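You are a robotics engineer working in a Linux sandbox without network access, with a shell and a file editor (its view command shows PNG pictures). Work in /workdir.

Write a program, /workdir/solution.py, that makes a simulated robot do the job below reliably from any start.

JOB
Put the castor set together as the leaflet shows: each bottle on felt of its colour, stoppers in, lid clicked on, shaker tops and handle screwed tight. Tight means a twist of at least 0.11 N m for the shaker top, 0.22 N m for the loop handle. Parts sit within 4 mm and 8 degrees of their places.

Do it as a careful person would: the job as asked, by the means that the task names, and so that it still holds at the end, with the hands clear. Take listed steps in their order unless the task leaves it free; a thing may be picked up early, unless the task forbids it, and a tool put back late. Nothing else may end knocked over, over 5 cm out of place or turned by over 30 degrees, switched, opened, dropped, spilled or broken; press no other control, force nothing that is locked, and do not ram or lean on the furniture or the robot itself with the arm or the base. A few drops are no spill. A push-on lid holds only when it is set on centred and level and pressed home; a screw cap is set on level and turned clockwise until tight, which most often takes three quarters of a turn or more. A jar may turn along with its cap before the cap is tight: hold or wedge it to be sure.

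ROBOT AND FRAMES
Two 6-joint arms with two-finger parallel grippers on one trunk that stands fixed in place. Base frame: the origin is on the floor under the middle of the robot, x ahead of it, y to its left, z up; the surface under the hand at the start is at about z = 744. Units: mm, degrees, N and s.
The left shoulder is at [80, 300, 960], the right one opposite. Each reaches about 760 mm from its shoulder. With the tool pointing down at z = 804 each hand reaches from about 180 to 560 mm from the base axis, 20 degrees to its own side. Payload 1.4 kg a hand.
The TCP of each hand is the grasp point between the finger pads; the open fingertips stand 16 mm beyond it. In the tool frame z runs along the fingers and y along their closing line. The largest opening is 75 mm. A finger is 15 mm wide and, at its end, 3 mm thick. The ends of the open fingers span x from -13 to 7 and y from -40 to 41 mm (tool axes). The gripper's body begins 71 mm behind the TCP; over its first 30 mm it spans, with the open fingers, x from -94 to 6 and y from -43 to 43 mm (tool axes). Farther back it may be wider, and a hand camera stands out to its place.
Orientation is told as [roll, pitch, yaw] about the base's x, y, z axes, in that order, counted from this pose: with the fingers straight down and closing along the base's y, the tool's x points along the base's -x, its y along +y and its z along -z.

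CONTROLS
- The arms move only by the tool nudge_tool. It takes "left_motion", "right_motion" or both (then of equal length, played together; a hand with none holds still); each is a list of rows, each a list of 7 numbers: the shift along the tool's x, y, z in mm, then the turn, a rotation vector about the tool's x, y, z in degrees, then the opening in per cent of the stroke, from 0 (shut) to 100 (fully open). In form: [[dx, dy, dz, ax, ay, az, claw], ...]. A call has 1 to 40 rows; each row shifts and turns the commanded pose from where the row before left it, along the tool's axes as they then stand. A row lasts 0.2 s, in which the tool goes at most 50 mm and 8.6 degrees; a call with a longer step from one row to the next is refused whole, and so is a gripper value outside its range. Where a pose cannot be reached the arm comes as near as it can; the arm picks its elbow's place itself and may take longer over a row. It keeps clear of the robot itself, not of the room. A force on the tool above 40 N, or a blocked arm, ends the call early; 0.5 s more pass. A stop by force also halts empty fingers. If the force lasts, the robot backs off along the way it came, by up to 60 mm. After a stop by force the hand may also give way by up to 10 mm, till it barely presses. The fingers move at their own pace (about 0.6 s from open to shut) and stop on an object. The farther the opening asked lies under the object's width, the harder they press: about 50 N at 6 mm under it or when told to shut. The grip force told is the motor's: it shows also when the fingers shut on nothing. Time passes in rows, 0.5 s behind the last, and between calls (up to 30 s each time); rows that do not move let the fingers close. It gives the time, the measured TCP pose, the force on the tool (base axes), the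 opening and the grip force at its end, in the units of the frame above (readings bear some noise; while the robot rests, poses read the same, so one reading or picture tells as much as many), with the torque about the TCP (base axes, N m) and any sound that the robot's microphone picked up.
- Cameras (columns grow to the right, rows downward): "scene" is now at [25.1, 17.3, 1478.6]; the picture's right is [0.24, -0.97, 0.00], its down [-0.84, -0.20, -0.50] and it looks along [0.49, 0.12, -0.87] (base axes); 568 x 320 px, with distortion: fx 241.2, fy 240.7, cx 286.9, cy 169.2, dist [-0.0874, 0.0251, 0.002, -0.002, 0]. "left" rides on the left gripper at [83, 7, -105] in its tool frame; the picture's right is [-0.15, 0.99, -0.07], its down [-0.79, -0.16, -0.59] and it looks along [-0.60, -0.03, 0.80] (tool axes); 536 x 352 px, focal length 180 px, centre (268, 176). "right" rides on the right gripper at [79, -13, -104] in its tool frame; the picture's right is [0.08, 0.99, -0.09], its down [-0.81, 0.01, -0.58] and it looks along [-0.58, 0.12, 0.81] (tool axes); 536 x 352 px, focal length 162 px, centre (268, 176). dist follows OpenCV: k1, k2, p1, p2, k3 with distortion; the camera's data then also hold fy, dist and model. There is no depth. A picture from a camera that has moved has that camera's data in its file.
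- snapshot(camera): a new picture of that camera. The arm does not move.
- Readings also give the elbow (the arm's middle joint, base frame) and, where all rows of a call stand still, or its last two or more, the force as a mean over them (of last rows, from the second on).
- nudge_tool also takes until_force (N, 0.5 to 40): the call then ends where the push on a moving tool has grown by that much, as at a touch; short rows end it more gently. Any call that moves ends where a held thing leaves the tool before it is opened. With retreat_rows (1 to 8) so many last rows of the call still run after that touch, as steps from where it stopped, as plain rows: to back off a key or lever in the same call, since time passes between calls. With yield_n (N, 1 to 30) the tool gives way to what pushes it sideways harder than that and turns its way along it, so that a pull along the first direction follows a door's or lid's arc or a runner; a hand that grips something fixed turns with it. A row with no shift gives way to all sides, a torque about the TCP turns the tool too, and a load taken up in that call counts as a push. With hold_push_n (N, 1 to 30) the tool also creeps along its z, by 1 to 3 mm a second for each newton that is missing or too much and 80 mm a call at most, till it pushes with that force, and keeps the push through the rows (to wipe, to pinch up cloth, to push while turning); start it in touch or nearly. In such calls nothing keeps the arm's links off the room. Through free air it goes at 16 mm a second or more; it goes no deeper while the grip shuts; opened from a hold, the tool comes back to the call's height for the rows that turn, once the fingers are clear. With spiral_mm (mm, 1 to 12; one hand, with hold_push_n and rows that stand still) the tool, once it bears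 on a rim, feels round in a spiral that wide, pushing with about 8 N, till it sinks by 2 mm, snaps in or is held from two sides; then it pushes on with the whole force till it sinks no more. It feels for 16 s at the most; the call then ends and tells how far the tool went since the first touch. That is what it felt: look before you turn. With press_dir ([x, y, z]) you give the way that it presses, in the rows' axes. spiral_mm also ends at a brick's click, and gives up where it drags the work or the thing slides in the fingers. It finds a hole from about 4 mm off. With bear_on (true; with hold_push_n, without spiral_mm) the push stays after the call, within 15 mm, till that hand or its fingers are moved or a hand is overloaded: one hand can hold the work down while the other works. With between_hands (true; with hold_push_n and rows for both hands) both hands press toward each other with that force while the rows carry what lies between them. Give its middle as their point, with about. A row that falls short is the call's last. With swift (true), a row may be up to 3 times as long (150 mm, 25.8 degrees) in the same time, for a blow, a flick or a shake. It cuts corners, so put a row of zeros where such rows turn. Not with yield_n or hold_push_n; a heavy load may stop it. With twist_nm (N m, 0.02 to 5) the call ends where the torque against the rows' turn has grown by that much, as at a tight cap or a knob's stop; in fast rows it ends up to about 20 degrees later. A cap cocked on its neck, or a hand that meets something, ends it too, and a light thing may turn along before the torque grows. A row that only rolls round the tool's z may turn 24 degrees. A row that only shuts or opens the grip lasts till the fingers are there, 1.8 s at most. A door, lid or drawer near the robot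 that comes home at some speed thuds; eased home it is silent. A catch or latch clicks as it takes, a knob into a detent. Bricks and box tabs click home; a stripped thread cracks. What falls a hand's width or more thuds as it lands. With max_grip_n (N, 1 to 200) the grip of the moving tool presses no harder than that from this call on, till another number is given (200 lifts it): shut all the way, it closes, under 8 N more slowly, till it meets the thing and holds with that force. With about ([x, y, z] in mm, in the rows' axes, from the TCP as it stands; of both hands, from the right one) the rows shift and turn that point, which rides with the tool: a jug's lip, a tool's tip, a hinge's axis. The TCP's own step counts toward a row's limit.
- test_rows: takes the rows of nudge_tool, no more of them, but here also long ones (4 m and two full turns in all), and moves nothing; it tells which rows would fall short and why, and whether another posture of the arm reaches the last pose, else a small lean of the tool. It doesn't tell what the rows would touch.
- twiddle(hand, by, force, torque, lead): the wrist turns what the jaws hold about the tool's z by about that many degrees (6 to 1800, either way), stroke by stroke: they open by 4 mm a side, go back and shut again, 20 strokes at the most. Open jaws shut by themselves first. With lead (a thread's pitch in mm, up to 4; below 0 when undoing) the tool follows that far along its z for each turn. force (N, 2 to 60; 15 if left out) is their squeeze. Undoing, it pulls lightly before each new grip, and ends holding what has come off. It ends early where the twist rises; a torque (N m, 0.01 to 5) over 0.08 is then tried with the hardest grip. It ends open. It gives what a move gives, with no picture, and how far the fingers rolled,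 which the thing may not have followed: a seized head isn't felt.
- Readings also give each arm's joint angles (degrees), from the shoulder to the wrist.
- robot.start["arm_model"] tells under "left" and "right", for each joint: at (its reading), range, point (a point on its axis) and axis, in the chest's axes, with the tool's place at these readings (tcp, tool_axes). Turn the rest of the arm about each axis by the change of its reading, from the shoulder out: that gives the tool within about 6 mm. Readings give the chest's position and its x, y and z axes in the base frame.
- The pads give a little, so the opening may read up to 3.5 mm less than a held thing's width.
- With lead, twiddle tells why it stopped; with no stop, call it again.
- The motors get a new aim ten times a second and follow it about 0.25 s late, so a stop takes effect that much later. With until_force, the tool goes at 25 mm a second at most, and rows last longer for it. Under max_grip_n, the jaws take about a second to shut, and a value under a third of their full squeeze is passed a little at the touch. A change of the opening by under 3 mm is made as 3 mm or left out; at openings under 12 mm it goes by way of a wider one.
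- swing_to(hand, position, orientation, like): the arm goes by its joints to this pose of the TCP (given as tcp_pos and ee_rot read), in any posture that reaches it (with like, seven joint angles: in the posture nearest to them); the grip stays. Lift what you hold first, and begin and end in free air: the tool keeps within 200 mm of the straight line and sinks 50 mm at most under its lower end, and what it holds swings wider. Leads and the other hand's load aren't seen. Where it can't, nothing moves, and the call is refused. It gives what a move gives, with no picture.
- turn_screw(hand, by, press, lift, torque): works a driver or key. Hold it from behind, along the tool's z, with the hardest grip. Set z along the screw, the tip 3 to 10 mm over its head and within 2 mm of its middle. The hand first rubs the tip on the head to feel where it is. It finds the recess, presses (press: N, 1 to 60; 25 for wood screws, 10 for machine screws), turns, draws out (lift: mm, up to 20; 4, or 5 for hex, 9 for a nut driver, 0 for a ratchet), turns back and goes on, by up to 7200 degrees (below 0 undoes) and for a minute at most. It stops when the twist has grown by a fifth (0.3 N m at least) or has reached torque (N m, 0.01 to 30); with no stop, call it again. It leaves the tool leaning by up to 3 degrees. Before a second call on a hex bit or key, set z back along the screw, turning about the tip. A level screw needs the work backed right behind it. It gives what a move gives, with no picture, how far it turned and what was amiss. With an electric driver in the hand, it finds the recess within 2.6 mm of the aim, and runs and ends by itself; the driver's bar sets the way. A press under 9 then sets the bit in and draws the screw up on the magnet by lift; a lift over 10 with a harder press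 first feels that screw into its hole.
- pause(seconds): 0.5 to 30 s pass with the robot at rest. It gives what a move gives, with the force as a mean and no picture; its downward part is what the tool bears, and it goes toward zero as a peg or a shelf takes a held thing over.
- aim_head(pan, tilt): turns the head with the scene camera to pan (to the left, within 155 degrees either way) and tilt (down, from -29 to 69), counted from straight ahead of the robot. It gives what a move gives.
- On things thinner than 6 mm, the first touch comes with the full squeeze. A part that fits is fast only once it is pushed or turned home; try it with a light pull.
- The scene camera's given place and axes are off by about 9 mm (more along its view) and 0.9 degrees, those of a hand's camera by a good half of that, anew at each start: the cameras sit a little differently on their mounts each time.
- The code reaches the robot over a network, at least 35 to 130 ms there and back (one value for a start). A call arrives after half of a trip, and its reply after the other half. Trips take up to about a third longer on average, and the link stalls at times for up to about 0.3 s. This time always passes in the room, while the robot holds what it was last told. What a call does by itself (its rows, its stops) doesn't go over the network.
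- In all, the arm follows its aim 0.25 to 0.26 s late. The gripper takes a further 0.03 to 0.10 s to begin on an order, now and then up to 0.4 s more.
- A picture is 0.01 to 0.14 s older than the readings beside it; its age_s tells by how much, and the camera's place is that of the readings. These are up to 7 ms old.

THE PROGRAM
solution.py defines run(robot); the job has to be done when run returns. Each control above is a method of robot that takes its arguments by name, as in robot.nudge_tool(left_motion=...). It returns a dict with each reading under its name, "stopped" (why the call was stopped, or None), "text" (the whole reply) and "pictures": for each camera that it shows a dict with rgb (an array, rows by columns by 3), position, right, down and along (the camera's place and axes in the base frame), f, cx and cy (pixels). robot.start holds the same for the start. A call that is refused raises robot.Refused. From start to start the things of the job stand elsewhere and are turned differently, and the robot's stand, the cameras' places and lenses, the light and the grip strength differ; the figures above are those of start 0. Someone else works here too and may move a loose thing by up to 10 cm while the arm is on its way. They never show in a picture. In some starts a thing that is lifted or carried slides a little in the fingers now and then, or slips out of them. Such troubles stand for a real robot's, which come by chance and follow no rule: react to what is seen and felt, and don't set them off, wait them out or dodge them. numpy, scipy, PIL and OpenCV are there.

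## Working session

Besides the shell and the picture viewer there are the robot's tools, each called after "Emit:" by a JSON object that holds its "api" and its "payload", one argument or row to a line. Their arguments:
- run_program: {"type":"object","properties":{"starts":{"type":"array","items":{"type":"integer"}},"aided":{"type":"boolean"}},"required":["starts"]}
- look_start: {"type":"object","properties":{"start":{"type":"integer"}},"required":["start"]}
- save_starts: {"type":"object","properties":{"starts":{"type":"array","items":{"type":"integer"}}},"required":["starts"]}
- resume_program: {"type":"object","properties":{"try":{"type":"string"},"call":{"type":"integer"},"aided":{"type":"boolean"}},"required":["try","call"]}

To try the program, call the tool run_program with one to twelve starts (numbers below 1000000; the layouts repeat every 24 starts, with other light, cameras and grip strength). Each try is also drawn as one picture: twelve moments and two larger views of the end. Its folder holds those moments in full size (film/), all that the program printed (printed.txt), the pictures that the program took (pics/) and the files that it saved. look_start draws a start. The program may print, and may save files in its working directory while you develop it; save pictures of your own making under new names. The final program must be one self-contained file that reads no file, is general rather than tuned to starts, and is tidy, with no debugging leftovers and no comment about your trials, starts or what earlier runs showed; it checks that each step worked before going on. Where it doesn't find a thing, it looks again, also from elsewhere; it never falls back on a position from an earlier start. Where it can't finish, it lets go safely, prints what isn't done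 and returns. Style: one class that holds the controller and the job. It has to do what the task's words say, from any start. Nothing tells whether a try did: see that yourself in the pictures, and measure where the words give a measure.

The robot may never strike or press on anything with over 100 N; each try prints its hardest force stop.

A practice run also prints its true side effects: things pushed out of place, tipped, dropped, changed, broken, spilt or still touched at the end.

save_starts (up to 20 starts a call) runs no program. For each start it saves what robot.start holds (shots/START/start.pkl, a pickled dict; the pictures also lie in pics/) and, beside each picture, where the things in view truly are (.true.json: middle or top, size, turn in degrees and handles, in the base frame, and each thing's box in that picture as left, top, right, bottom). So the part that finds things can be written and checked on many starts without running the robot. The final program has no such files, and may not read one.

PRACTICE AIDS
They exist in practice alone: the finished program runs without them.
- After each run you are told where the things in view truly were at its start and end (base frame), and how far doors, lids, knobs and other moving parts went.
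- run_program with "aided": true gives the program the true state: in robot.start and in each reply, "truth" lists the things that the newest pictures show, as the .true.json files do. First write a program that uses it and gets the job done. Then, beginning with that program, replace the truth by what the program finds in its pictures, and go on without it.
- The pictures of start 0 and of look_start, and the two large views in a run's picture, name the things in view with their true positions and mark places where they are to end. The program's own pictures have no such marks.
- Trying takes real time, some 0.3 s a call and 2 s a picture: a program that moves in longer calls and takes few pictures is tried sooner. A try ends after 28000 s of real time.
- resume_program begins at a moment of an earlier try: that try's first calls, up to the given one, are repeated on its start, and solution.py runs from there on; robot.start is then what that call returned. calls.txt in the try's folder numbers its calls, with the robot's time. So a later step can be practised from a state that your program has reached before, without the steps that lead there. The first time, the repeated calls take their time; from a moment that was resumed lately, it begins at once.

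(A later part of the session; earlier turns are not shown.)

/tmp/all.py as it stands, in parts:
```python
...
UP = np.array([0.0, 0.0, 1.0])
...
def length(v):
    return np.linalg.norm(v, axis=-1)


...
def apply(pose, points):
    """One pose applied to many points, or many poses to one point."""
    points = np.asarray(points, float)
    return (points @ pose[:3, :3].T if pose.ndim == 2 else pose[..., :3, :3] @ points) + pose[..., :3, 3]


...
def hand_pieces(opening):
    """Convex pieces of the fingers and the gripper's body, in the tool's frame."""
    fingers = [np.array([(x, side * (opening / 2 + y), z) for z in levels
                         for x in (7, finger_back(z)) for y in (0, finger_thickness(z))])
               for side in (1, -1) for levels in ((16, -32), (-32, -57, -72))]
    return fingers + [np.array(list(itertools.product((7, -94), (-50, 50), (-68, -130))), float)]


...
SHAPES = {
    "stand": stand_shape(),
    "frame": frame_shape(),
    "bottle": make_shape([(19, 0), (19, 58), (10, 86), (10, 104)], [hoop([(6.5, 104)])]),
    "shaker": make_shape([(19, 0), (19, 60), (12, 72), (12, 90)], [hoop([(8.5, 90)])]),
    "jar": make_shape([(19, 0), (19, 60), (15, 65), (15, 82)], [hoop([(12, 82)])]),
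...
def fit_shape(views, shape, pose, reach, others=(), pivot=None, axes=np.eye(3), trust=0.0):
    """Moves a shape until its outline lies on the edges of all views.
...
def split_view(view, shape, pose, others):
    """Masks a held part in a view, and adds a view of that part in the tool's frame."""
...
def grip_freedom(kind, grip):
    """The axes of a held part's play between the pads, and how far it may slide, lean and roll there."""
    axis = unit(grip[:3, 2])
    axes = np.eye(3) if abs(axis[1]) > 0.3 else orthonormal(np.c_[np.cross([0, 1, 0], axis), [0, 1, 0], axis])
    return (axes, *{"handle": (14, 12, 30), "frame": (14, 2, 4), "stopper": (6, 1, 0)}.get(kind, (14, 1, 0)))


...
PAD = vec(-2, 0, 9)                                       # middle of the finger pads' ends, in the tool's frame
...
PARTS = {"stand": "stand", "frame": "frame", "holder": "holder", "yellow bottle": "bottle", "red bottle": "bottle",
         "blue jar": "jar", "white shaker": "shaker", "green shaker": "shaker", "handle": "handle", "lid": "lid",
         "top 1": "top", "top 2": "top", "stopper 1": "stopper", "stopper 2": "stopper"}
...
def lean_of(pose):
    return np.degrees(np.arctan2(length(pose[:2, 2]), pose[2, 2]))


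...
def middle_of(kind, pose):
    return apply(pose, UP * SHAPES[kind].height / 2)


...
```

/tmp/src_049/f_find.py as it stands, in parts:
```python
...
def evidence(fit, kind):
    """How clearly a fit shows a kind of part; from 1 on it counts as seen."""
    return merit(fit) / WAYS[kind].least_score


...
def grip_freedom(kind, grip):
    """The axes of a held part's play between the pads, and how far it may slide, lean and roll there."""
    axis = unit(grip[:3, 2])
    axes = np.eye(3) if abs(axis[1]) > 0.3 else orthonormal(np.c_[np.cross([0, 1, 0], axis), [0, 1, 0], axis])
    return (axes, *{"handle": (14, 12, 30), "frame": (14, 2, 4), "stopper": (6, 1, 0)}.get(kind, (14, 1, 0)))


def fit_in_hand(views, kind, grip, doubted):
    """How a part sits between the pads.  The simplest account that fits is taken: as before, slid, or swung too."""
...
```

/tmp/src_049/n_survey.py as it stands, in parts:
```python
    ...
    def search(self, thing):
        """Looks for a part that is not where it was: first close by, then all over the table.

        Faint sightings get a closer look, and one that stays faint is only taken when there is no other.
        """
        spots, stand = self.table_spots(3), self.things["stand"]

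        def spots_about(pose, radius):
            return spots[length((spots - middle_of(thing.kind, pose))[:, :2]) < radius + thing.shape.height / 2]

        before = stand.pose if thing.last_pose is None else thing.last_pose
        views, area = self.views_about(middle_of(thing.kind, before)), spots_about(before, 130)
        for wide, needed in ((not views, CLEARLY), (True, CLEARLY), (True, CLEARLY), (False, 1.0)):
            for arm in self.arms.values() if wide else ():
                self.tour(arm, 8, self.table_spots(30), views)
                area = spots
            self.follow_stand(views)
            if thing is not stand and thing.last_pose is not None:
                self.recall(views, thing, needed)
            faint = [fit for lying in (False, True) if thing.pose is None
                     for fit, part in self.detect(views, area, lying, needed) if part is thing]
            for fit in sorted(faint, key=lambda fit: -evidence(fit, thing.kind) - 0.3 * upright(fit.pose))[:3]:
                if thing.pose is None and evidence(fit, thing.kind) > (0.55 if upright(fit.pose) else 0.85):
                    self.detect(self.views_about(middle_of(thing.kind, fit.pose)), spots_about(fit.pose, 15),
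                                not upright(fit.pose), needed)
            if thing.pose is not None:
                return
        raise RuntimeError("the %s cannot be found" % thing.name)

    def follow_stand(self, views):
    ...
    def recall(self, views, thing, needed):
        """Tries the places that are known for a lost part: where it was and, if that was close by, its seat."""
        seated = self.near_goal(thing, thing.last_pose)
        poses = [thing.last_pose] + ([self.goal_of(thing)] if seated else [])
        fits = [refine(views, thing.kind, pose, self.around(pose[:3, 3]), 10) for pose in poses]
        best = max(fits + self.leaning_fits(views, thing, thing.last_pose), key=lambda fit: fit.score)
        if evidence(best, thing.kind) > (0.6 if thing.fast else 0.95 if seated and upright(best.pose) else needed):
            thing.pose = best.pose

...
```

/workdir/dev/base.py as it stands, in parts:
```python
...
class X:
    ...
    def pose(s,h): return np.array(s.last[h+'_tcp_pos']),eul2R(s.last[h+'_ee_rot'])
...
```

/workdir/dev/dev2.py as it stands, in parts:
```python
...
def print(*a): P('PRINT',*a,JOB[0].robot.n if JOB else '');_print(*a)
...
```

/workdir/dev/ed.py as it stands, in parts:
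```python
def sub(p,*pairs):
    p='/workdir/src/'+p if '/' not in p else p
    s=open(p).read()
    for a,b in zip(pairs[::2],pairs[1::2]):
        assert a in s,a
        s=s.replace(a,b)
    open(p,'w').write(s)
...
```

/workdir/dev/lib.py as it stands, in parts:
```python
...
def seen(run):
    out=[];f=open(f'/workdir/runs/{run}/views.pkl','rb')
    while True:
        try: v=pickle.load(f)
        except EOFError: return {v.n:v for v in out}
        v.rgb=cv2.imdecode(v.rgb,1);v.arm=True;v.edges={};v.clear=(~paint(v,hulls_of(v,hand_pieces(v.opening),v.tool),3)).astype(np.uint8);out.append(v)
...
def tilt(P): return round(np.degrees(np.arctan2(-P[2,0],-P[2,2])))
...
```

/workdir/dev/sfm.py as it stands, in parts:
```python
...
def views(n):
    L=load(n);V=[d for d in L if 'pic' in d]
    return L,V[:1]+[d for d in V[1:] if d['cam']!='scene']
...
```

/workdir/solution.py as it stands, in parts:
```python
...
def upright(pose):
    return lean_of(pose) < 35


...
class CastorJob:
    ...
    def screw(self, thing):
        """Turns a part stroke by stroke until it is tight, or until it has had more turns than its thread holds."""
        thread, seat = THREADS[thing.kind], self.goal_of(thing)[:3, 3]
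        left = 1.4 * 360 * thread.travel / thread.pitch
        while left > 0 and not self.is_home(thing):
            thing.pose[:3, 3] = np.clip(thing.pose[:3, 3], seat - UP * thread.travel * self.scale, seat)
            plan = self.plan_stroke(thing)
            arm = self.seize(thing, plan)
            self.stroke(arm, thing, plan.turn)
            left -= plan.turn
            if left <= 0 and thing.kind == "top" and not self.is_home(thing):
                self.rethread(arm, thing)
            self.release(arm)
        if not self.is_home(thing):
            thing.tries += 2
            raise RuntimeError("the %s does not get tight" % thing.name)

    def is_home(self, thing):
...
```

View /workdir/v.png

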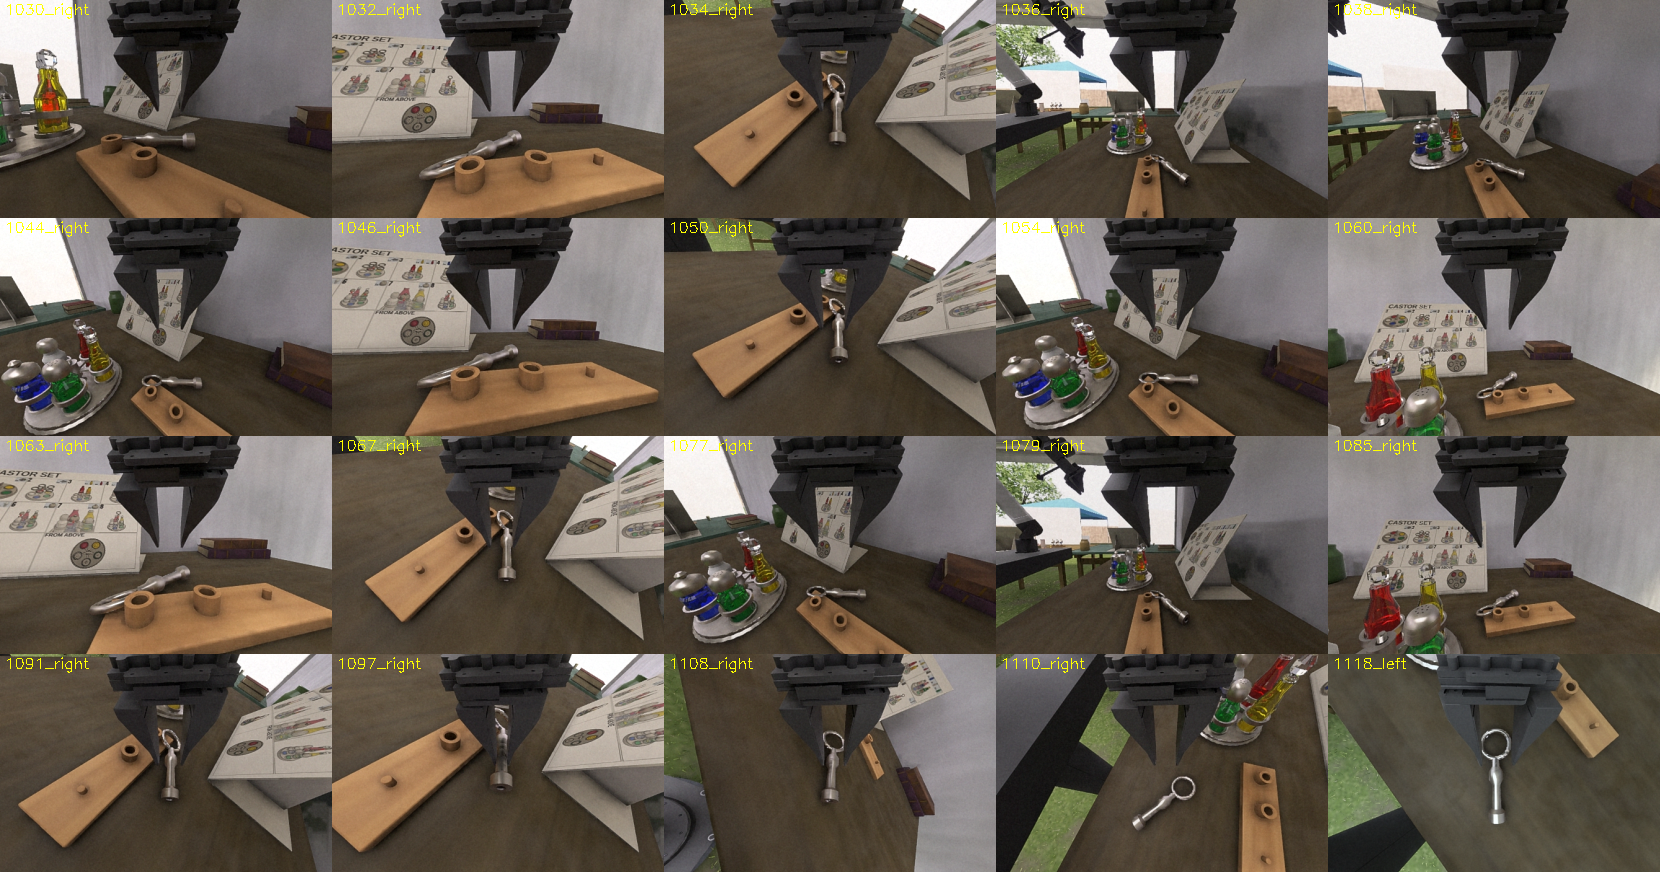

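```bash
cd /workdir/dev && export OPENBLAS_NUM_THREADS=1 && cat > a52.py <<'E'
from lib import *
runs=sorted(os.path.basename(os.path.dirname(f)) for f in glob.glob('/workdir/runs/0[34]*/views.pkl') if os.path.basename(os.path.dirname(f))[:3] in sys.argv[1:])
for run in runs:
    V=seen(run);groups=[];cur=[]
    for n,v in V.items():
        if v.held and v.held.startswith('stopper') and (not cur or n-cur[-1].n<=3): cur.append(v)
        else:
            if len(cur)>=3: groups.append(cur[-3:])
            cur=[v] if v.held and v.held.startswith('stopper') else []
    for g in groups:
        v=g[-1];grip=v.grip
        for w in g:
            others=[Record(shape=SHAPES[PARTS[k]],pose=p) for k,p in w.poses.items() if p is not None and k!=w.held and length(p[:2,3]-w.tool[:2,3])<190]
            split_view(w,SHAPES['stopper'],w.tool@grip,others)
        axes=grip_freedom('stopper',grip)[0];vs=[w.in_hand for w in g]
        c=middle_of('stopper',v.tool@grip);x=min([x for x in v.truth if x['name']=='glass stopper'],key=lambda x:length(c-x['centre']))
        head=apply(grip,UP*31)
        F=[fit_shape(vs,SHAPES['stopper'],grip,r,(),p,axes,0.02) for r,p in(([1.2,.8,1.2],PAD),([1,.8,6,1],PAD),([1,.8,6,9],PAD))]
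        print(run,v.n,'tool',tilt(v.tool),'true tilt',x['tilt'],'belief',round(lean_of(v.tool@grip)),'e',(c-x['centre']).round(),*['| %d %s'%(100*f.score,f.step[1:4].round(1)) for f in F],flush=True)
E
python3 a52.py 048 041 039 038 | tr -s ' '
```

```text
039_start16 414 tool 20 true tilt 1 belief 0 e [1. 1. 1.] | 28 [0.3 0.1 0. ] | 29 [ 0.3 0.3 -0.2] | 29 [ 0.4 0.3 -0.4]
039_start16 468 tool 47 true tilt 1 belief 0 e [3. 0. 0.] | 21 [0.1 0. 0. ] | 23 [ 0.2 0.6 -0.2] | 25 [ 0.5 0.4 -1.1]
039_start19 432 tool 30 true tilt 0 belief 0 e [-2. -1. 4.] | 16 [-0.1 -0.5 0. ] | 17 [-0.1 -0.7 0. ] | 17 [-0.1 -0.7 -0. ]
039_start19 486 tool 35 true tilt 0 belief 0 e [-2. -1. 3.] | 26 [-0.2 -0.1 0. ] | 26 [-0.2 -0.1 -0.3] | 26 [-0.1 -0.1 -0.6]
039_start20 571 tool 20 true tilt 1 belief 0 e [ 0. -1. 2.] | 28 [0.4 0.3 0. ] | 27 [0.4 0.5 0. ] | 28 [0.4 0.5 0. ]
039_start20 621 tool 44 true tilt 1 belief 0 e [-0. -1. 1.] | 28 [0.2 1. 0. ] | 28 [0.1 1.2 0.3] | 28 [-0.1 1.2 0.9]
039_start20 792 tool 43 true tilt 28 belief 1 e [-5. -4. 1.] | 19 [-0.2 -0.1 0. ] | 20 [-0.1 -0.1 -0.2] | 19 [-0. -0. -0.6]
039_start20 808 tool 49 true tilt 52 belief 5 e [-3. -9. -1.] | 17 [-0. -0.1 0. ] | 17 [-0.1 -0.1 -0.2] | 19 [-0.3 -0.2 -2.5]
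039_start20 877 tool 81 true tilt 17 belief 1 e [-4. 2. 2.] | 14 [-0.6 -0.3 0. ] | 13 [-0.2 -1.2 -0.5] | 17 [ 0.1 -1. -1.6]
039_start20 902 tool -29 true tilt 93 belief 101 e [-3. -1. 6.] | 12 [ 0. -0.5 0. ] | 15 [ 0. -2.3 -0.1] | 15 [ 0.1 -2.2 -0.6]
039_start20 936 tool 59 true tilt 22 belief 1 e [ 2. -6. 1.] | 13 [-0.2 0.3 0. ] | 13 [-0.2 0.5 -0.2] | 19 [0. 1.1 3.9]
039_start20 951 tool -30 true tilt 111 belief 108 e [ 5. -1. 3.] | 15 [0.2 0. 0. ] | 13 [ 0.5 -2.1 0.5] | 17 [-0.2 1. 1.6]
039_start20 998 tool 60 true tilt 2 belief 0 e [-0. -2. 2.] | 14 [ 0.2 -0.1 0. ] | 13 [-0.2 -0.2 -0.1] | 17 [-0.2 0.3 -4.1]
039_start20 1043 tool 10 true tilt 52 belief 50 e [ 1. -1. 3.] | 24 [-0.1 -0.2 0. ] | 24 [-0.1 -0.2 0. ] | 24 [ 0.1 -0.3 1. ]
039_start24 402 tool 44 true tilt 0 belief 0 e [-1. 1. 2.] | 41 [ 0. -0.1 0. ] | 40 [ 0. -0. -0.] | 40 [-0. -0. 0.3]
039_start24 453 tool 40 true tilt 0 belief 0 e [-1. 1. -0.] | 36 [0.4 0.2 0. ] | 36 [0.3 0.4 0.1] | 36 [0.1 0.3 0.5]
039_start25 429 tool 50 true tilt 1 belief 0 e [-1. -2. 1.] | 24 [0.7 0.6 0. ] | 24 [0.6 0.8 0.2] | 24 [0.5 0.8 0.5]
039_start25 487 tool 35 true tilt 0 belief 0 e [-1. -1. 3.] | 31 [0.7 0.5 0. ] | 30 [0.6 0.9 0.2] | 31 [0.3 1.1 1.1]
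039_start28 407 tool 20 true tilt 0 belief 0 e [1. 0. 6.] | 25 [ 0.3 -0.5 0. ] | 25 [ 0.2 -0.8 0.1] | 25 [ 0.3 -0.8 0.5]
039_start28 457 tool 30 true tilt 1 belief 0 e [-1. -0. 6.] | 22 [-0.1 -0.3 0. ] | 22 [-0. -0.3 -0.2] | 23 [ 0.1 -0.3 -0.8]
039_start29 533 tool 35 true tilt 1 belief 0 e [1. 1. 1.] | 16 [0.1 0.1 0. ] | 17 [ 0. 0.2 -0.2] | 17 [ 0. 0.1 -0.4]
039_start29 587 tool 45 true tilt 1 belief 0 e [2. 1. 1.] | 22 [0.8 0. 0. ] | 23 [ 0.6 -0. 0.7] | 24 [ 0.3 -0.1 2.1]
039_start31 393 tool 45 true tilt 0 belief 0 e [2. 2. 0.] | 28 [-0.1 -0.3 0. ] | 28 [-0. -0.7 -0.2] | 28 [ 0. -0.6 -0.5]
039_start31 443 tool 30 true tilt 0 belief 0 e [1. 1. 1.] | 23 [-0.2 -0.2 0. ] | 24 [-0.2 -0.2 -0.2] | 24 [-0.1 -0.2 -0.5]
039_start33 442 tool 52 true tilt 2 belief 1 e [-3. 1. 3.] | 25 [0.3 0.8 0. ] | 28 [ 0.3 1.5 -0.2] | 27 [ 0.3 0.7 -1.7]
039_start33 613 tool 53 true tilt 1 belief 0 e [-2. -0. 2.] | 26 [0.2 0.9 0. ] | 27 [ 0.3 1.2 -0.2] | 29 [ 0.4 1.1 -0.6]
039_start33 1022 tool 70 true tilt 12 belief 0 e [-3. 3. 5.] | 16 [ 0.6 -0.3 0. ] | 18 [ 0.6 -0.4 0.4] | 16 [ 0.2 -0.6 -3.8]
039_start33 1118 tool 66 true tilt 22 belief 4 e [-5. 6. 4.] | 17 [ 0.3 -1.1 0. ] | 18 [ 0.1 -1.9 0. ] | 17 [ 0.1 -1.9 0.1]
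039_start33 1134 tool -28 true tilt 60 belief 78 e [-0. 1. 8.] | 15 [ 0.3 -0.1 0. ] | 15 [ 0.3 -0.1 -0. ] | 15 [ 0.4 -0.2 0.7]
039_start33 1278 tool 30 true tilt 0 belief 0 e [0. 0. 4.] | 26 [ 0.8 -0.4 0. ] | 26 [ 0.6 -0.6 0. ] | 26 [ 0.7 -0.5 0.5]
039_start33 1293 tool -30 true tilt 60 belief 60 e [-0. 4. 3.] | 30 [ 0.8 -0.1 0. ] | 29 [0.8 0. 0.2] | 28 [0.4 0.3 1.4]
039_start33 1416 tool 29 true tilt 1 belief 0 e [-0. 2. 6.] | 23 [ 0.5 -0.6 0. ] | 23 [ 0.5 -0.7 -0.1] | 23 [ 0.5 -0.8 -0.3]
039_start34 569 tool 20 true tilt 0 belief 0 e [-0. 2. 5.] | 19 [ 0.5 -0.8 0. ] | 20 [ 0.4 -1.3 -0. ] | 19 [ 0.4 -1.2 0.1]
039_start36 412 tool 19 true tilt 0 belief 0 e [-0. -1. 3.] | 18 [ 0.4 -0.3 0. ] | 19 [ 0.3 -0.3 0.3] | 19 [ 0.3 -0.5 0.9]
039_start36 465 tool 40 true tilt 1 belief 0 e [-1. -2. 3.] | 27 [0.2 0.2 0. ] | 27 [0.2 0.4 0. ] | 27 [ 0.2 0.4 -0. ]
039_start37 420 tool 30 true tilt 0 belief 0 e [1. 1. 1.] | 25 [0.6 0.4 0. ] | 26 [0.4 0.4 0.5] | 26 [0.2 0.4 1.3]
039_start37 479 tool 30 true tilt 1 belief 1 e [1. 2. 1.] | 25 [0.1 0.2 0. ] | 24 [ 0.1 0.5 -0.2] | 25 [ 0.3 0.4 -0.8]
041_start50 403 tool 21 true tilt 1 belief 1 e [ 1. -0. 2.] | 30 [ 0.2 -0.6 0. ] | 30 [ 0.2 -1.1 0.4] | 31 [ 0.1 -1.1 1.3]
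041_start50 460 tool 40 true tilt 0 belief 0 e [-0. 1. 2.] | 25 [ 0.3 -0. 0. ] | 26 [ 0.2 -0.1 0.3] | 26 [ 0.2 -0.1 0.8]
041_start51 409 tool 30 true tilt 1 belief 0 e [-1. -3. 1.] | 29 [ 0.2 -0.2 0. ] | 29 [ 0.3 -0.3 -0.1] | 29 [ 0.3 -0.4 -2.6]
041_start51 461 tool 29 true tilt 1 belief 1 e [ 0. -3. 1.] | 35 [ 0. -0.2 0. ] | 36 [ 0.1 -0.3 -0.2] | 36 [ 0.2 -0.3 -0.6]
041_start54 409 tool 35 true tilt 0 belief 0 e [-1. 0. -0.] | 33 [ 0.2 -0. 0. ] | 33 [0.2 0. 0. ] | 33 [0. 0. 0.5]
041_start54 461 tool 47 true tilt 0 belief 0 e [-0. 0. -0.] | 22 [ 0. -0. 0.] | 22 [-0. -0. 0.1] | 22 [-0.3 -0.1 0.8]
041_start56 403 tool 20 true tilt 1 belief 0 e [ 1. -1. -3.] | 25 [ 0.6 -0.4 0. ] | 26 [ 0.5 -0.6 0.3] | 25 [ 0.4 -0.8 1.8]
041_start56 454 tool 40 true tilt 0 belief 0 e [ 0. -1. -6.] | 26 [0.3 1.2 0. ] | 32 [0.3 2.2 0.1] | 32 [0.3 2.4 0.1]
041_start59 409 tool 21 true tilt 1 belief 0 e [-1. 2. 3.] | 22 [ 0.5 -0.4 0. ] | 22 [ 0.4 -0.6 0.3] | 23 [ 0.4 -0.6 1.6]
041_start59 461 tool 20 true tilt 2 belief 0 e [-1. 2. 3.] | 22 [ 0.4 -0.4 0. ] | 23 [ 0.5 -0.6 -0. ] | 23 [ 0.5 -0.5 0. ]
041_start62 410 tool -20 true tilt 0 belief 0 e [-0. 1. 1.] | 34 [ 0.3 -0.8 0. ] | 35 [ 0.2 -2.9 -0. ] | 35 [ 0.3 -2.6 1.5]
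041_start62 462 tool 35 true tilt 0 belief 0 e [-1. -0. 1.] | 36 [ 0.4 -0.1 0. ] | 35 [ 0.4 -0. 0. ] | 35 [ 0.4 -0.1 0. ]
041_start63 412 tool 35 true tilt 1 belief 0 e [0. 0. 0.] | 31 [ 0.1 -0.8 0. ] | 31 [ 0.2 -1. -0.1] | 31 [ 0.4 -0.9 -0.9]
041_start63 470 tool 35 true tilt 2 belief 0 e [-2. -0. 2.] | 26 [ 0.6 -0.7 0. ] | 26 [ 0.4 -1.2 0.3] | 26 [ 0.2 -1.3 1. ]
041_start65 438 tool 29 true tilt 1 belief 1 e [0. 2. 1.] | 27 [0.5 0.1 0. ] | 27 [0.5 0.2 0.2] | 27 [0.4 0.2 0.5]
041_start65 489 tool 40 true tilt 0 belief 0 e [-1. 1. 0.] | 27 [0.3 0.1 0. ] | 27 [ 0.4 0.2 -0. ] | 27 [0.3 0.3 0.2]
041_start66 441 tool 20 true tilt 0 belief 0 e [-0. 2. -0.] | 24 [ 0.3 -0.7 0. ] | 24 [ 0.3 -0.9 0.2] | 24 [ 0.3 -0.8 0.7]
041_start66 497 tool 30 true tilt 0 belief 0 e [-0. 2. -0.] | 34 [ 0.7 -0.7 0. ] | 34 [ 0.7 -0.7 0.1] | 34 [ 0.6 -0.7 0.3]
041_start69 415 tool 10 true tilt 0 belief 0 e [1. 1. 3.] | 24 [ 0.6 -0.2 0. ] | 24 [ 0.4 -0.3 0.3] | 25 [ 0.2 -0.5 1.4]
041_start69 470 tool 20 true tilt 1 belief 0 e [-0. 1. 2.] | 26 [0.4 0.2 0. ] | 26 [ 0.4 0.2 -0.2] | 26 [ 0.5 0.2 -0.6]
041_start70 406 tool 49 true tilt 2 belief 1 e [ 1. -2. -5.] | 5 [-0.3 0.5 0. ] | 18 [0.8 3.9 0.9] | 24 [0.5 4. 3.6]
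041_start70 457 tool 30 true tilt 0 belief 0 e [-2. -1. -1.] | 24 [0.8 0.2 0. ] | 25 [0.8 0.5 0.5] | 26 [0.6 0.4 1.9]
041_start71 420 tool 20 true tilt 1 belief 0 e [-2. 0. 4.] | 23 [ 0.8 -0.4 0. ] | 23 [ 0.7 -0.7 0.4] | 23 [ 0.3 -0.3 1.6]
041_start71 501 tool 30 true tilt 1 belief 0 e [-1. 1. 2.] | 30 [ 0.3 -0.3 0. ] | 29 [ 0.2 -0.6 0.4] | 30 [ 0.2 -0.6 1.3]
048_start190 406 tool 50 true tilt 4 belief 0 e [ 2. -2. -5.] | 8 [-0.6 1.2 0. ] | 11 [-0.6 2.9 -0. ] | 24 [0.5 4.5 4.9]
048_start190 461 tool 30 true tilt 0 belief 0 e [-0. -1. -1.] | 27 [0.7 0. 0. ] | 27 [0.8 0.2 0.2] | 26 [0.4 0.2 1.2]
```

```bash
cd /workdir/dev && export OPENBLAS_NUM_THREADS=1 && python3 - <<'E'
from ed import *
sub('f_find.py','"stopper": (6, 1, 0)','"stopper": (7, 7, 0)')
E
cat > a53.py <<'E'
from lib import *
runs=sorted(os.path.basename(os.path.dirname(f)) for f in glob.glob('/workdir/runs/0[34]*/views.pkl') if os.path.basename(os.path.dirname(f))[:3] in sys.argv[1:])
N=0
for run in runs:
    V=list(seen(run).values())
    for i,v in enumerate(V[:-2]):
        if not(v.held and v.held.startswith('stopper') and V[i+1].hand!=v.hand and V[i+2].hand!=v.hand and V[i+1].n-v.n<4): continue
        grip=v.grip;N+=1
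        near=lambda w,p0:[Record(shape=SHAPES[PARTS[k]],pose=p) for k,p in w.poses.items() if p is not None and k!=v.held and length(p[:2,3]-p0[:2])<190]
        w=V[i-3]
        if w.held: split_view(w,SHAPES['stopper'],w.tool@grip,near(w,w.tool[:3,3]));grip=fit_in_hand([w],'stopper',w.grip,False).pose
        moved=w.held and grip is not w.grip
        tool=v.tool;pose=tool@grip;axes,slide,lean,roll=grip_freedom('stopper',grip)
        covers=near(v,pose[:3,3])+[Record(shape=Record(pieces=hand_pieces(v.opening)),pose=tool)]
        a,b,c=(fit_shape(V[i+1:i+3],SHAPES['stopper'],pose,r,covers,apply(tool,PAD),tool[:3,:3]@axes,.01) for r in([5,5,slide],[8,5,slide,lean,20,roll],[8,5,slide,1,20,roll]))
        sw=lambda f:not(f.score<1.1*a.score+.02 or length(f.step[3:6])<3)
        m=middle_of('stopper',pose);x=min([x for x in v.truth if x['name']=='glass stopper'],key=lambda x:length(m-x['centre']))
        if sw(b) or sw(c) or moved: print(run,v.n,'moved' if moved else '','true',x['tilt'],'belief',round(lean_of(pose)),(m-x['centre']).round(),int(100*a.score),*['| %s %d %s'%(sw(f),100*f.score,f.step[:5].round(1)) for f in(b,c)],flush=True)
print(N)
E
python3 a53.py 048 041 039 | tr -s ' '
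```

```text
039_start16 468 moved true 1 belief 2 [2. 0. 0.] 28 | False 29 [-3.1 2.5 1. 3. 0.5] | False 28 [-3.3 3.7 0.5 0. -0.2]
039_start20 877 moved true 17 belief 6 [-3. 2. 2.] 21 | True 34 [ 1.1 0.5 -0.5 0.2 -6.4] | True 34 [ 1.1 0.4 -0.5 0.1 -6.3]
039_start20 936 true 22 belief 1 [ 2. -6. 1.] 12 | True 28 [-2.2 2.7 -0.8 -3. 15.6] | True 28 [-1.2 2. -0.5 0. 17.8]
039_start33 613 true 1 belief 0 [-2. -0. 2.] 19 | True 28 [ 3. 2.8 2.3 2.5 -5.3] | True 27 [ 3.2 2.2 2.2 0.2 -5.2]
039_start33 1118 true 22 belief 4 [-5. 6. 4.] 7 | True 24 [ 0.7 0.1 -1.1 2. -20. ] | True 24 [ 0.6 0.6 -1.1 0.3 -20. ]
57
```

```bash
cd /workdir/dev && export OPENBLAS_NUM_THREADS=1 && grep -n '"stopper": (7' ../src/f_find.py && python3 - <<'E'
from ed import *
sub('n_survey.py','''        if evidence(best, thing.kind) > (0.6 if thing.fast else 0.95 if seated and upright(best.pose) else needed):
''','''        likely = seated and upright(best.pose) and thing.kind != "stopper"   # any pattern may pass for clear glass
        if evidence(best, thing.kind) > (0.6 if thing.fast else 0.95 if likely else needed):
''','''        raise RuntimeError("the %s cannot be found" % thing.name)
''','''        thing.tries += 2
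        raise RuntimeError("the %s cannot be found" % thing.name)
''')
E
cd .. && ./mk.sh && awk 'length>120' solution.py; cp solution.py dev/solution_050.py.bak; rm -rf /tmp/src_050; cp -r src /tmp/src_050; cd dev; (timeout 560 python3 smoke.py 10 0.0 2>&1 | tail -5)
```

```text
118:    return (axes, *{"handle": (14, 12, 30), "frame": (14, 2, 4), "stopper": (7, 7, 0)}.get(kind, (14, 1, 0)))
2184 solution.py
The castor set is assembled.
real 121.2877106666565 sim 1403.3000000001277 calls 667
```

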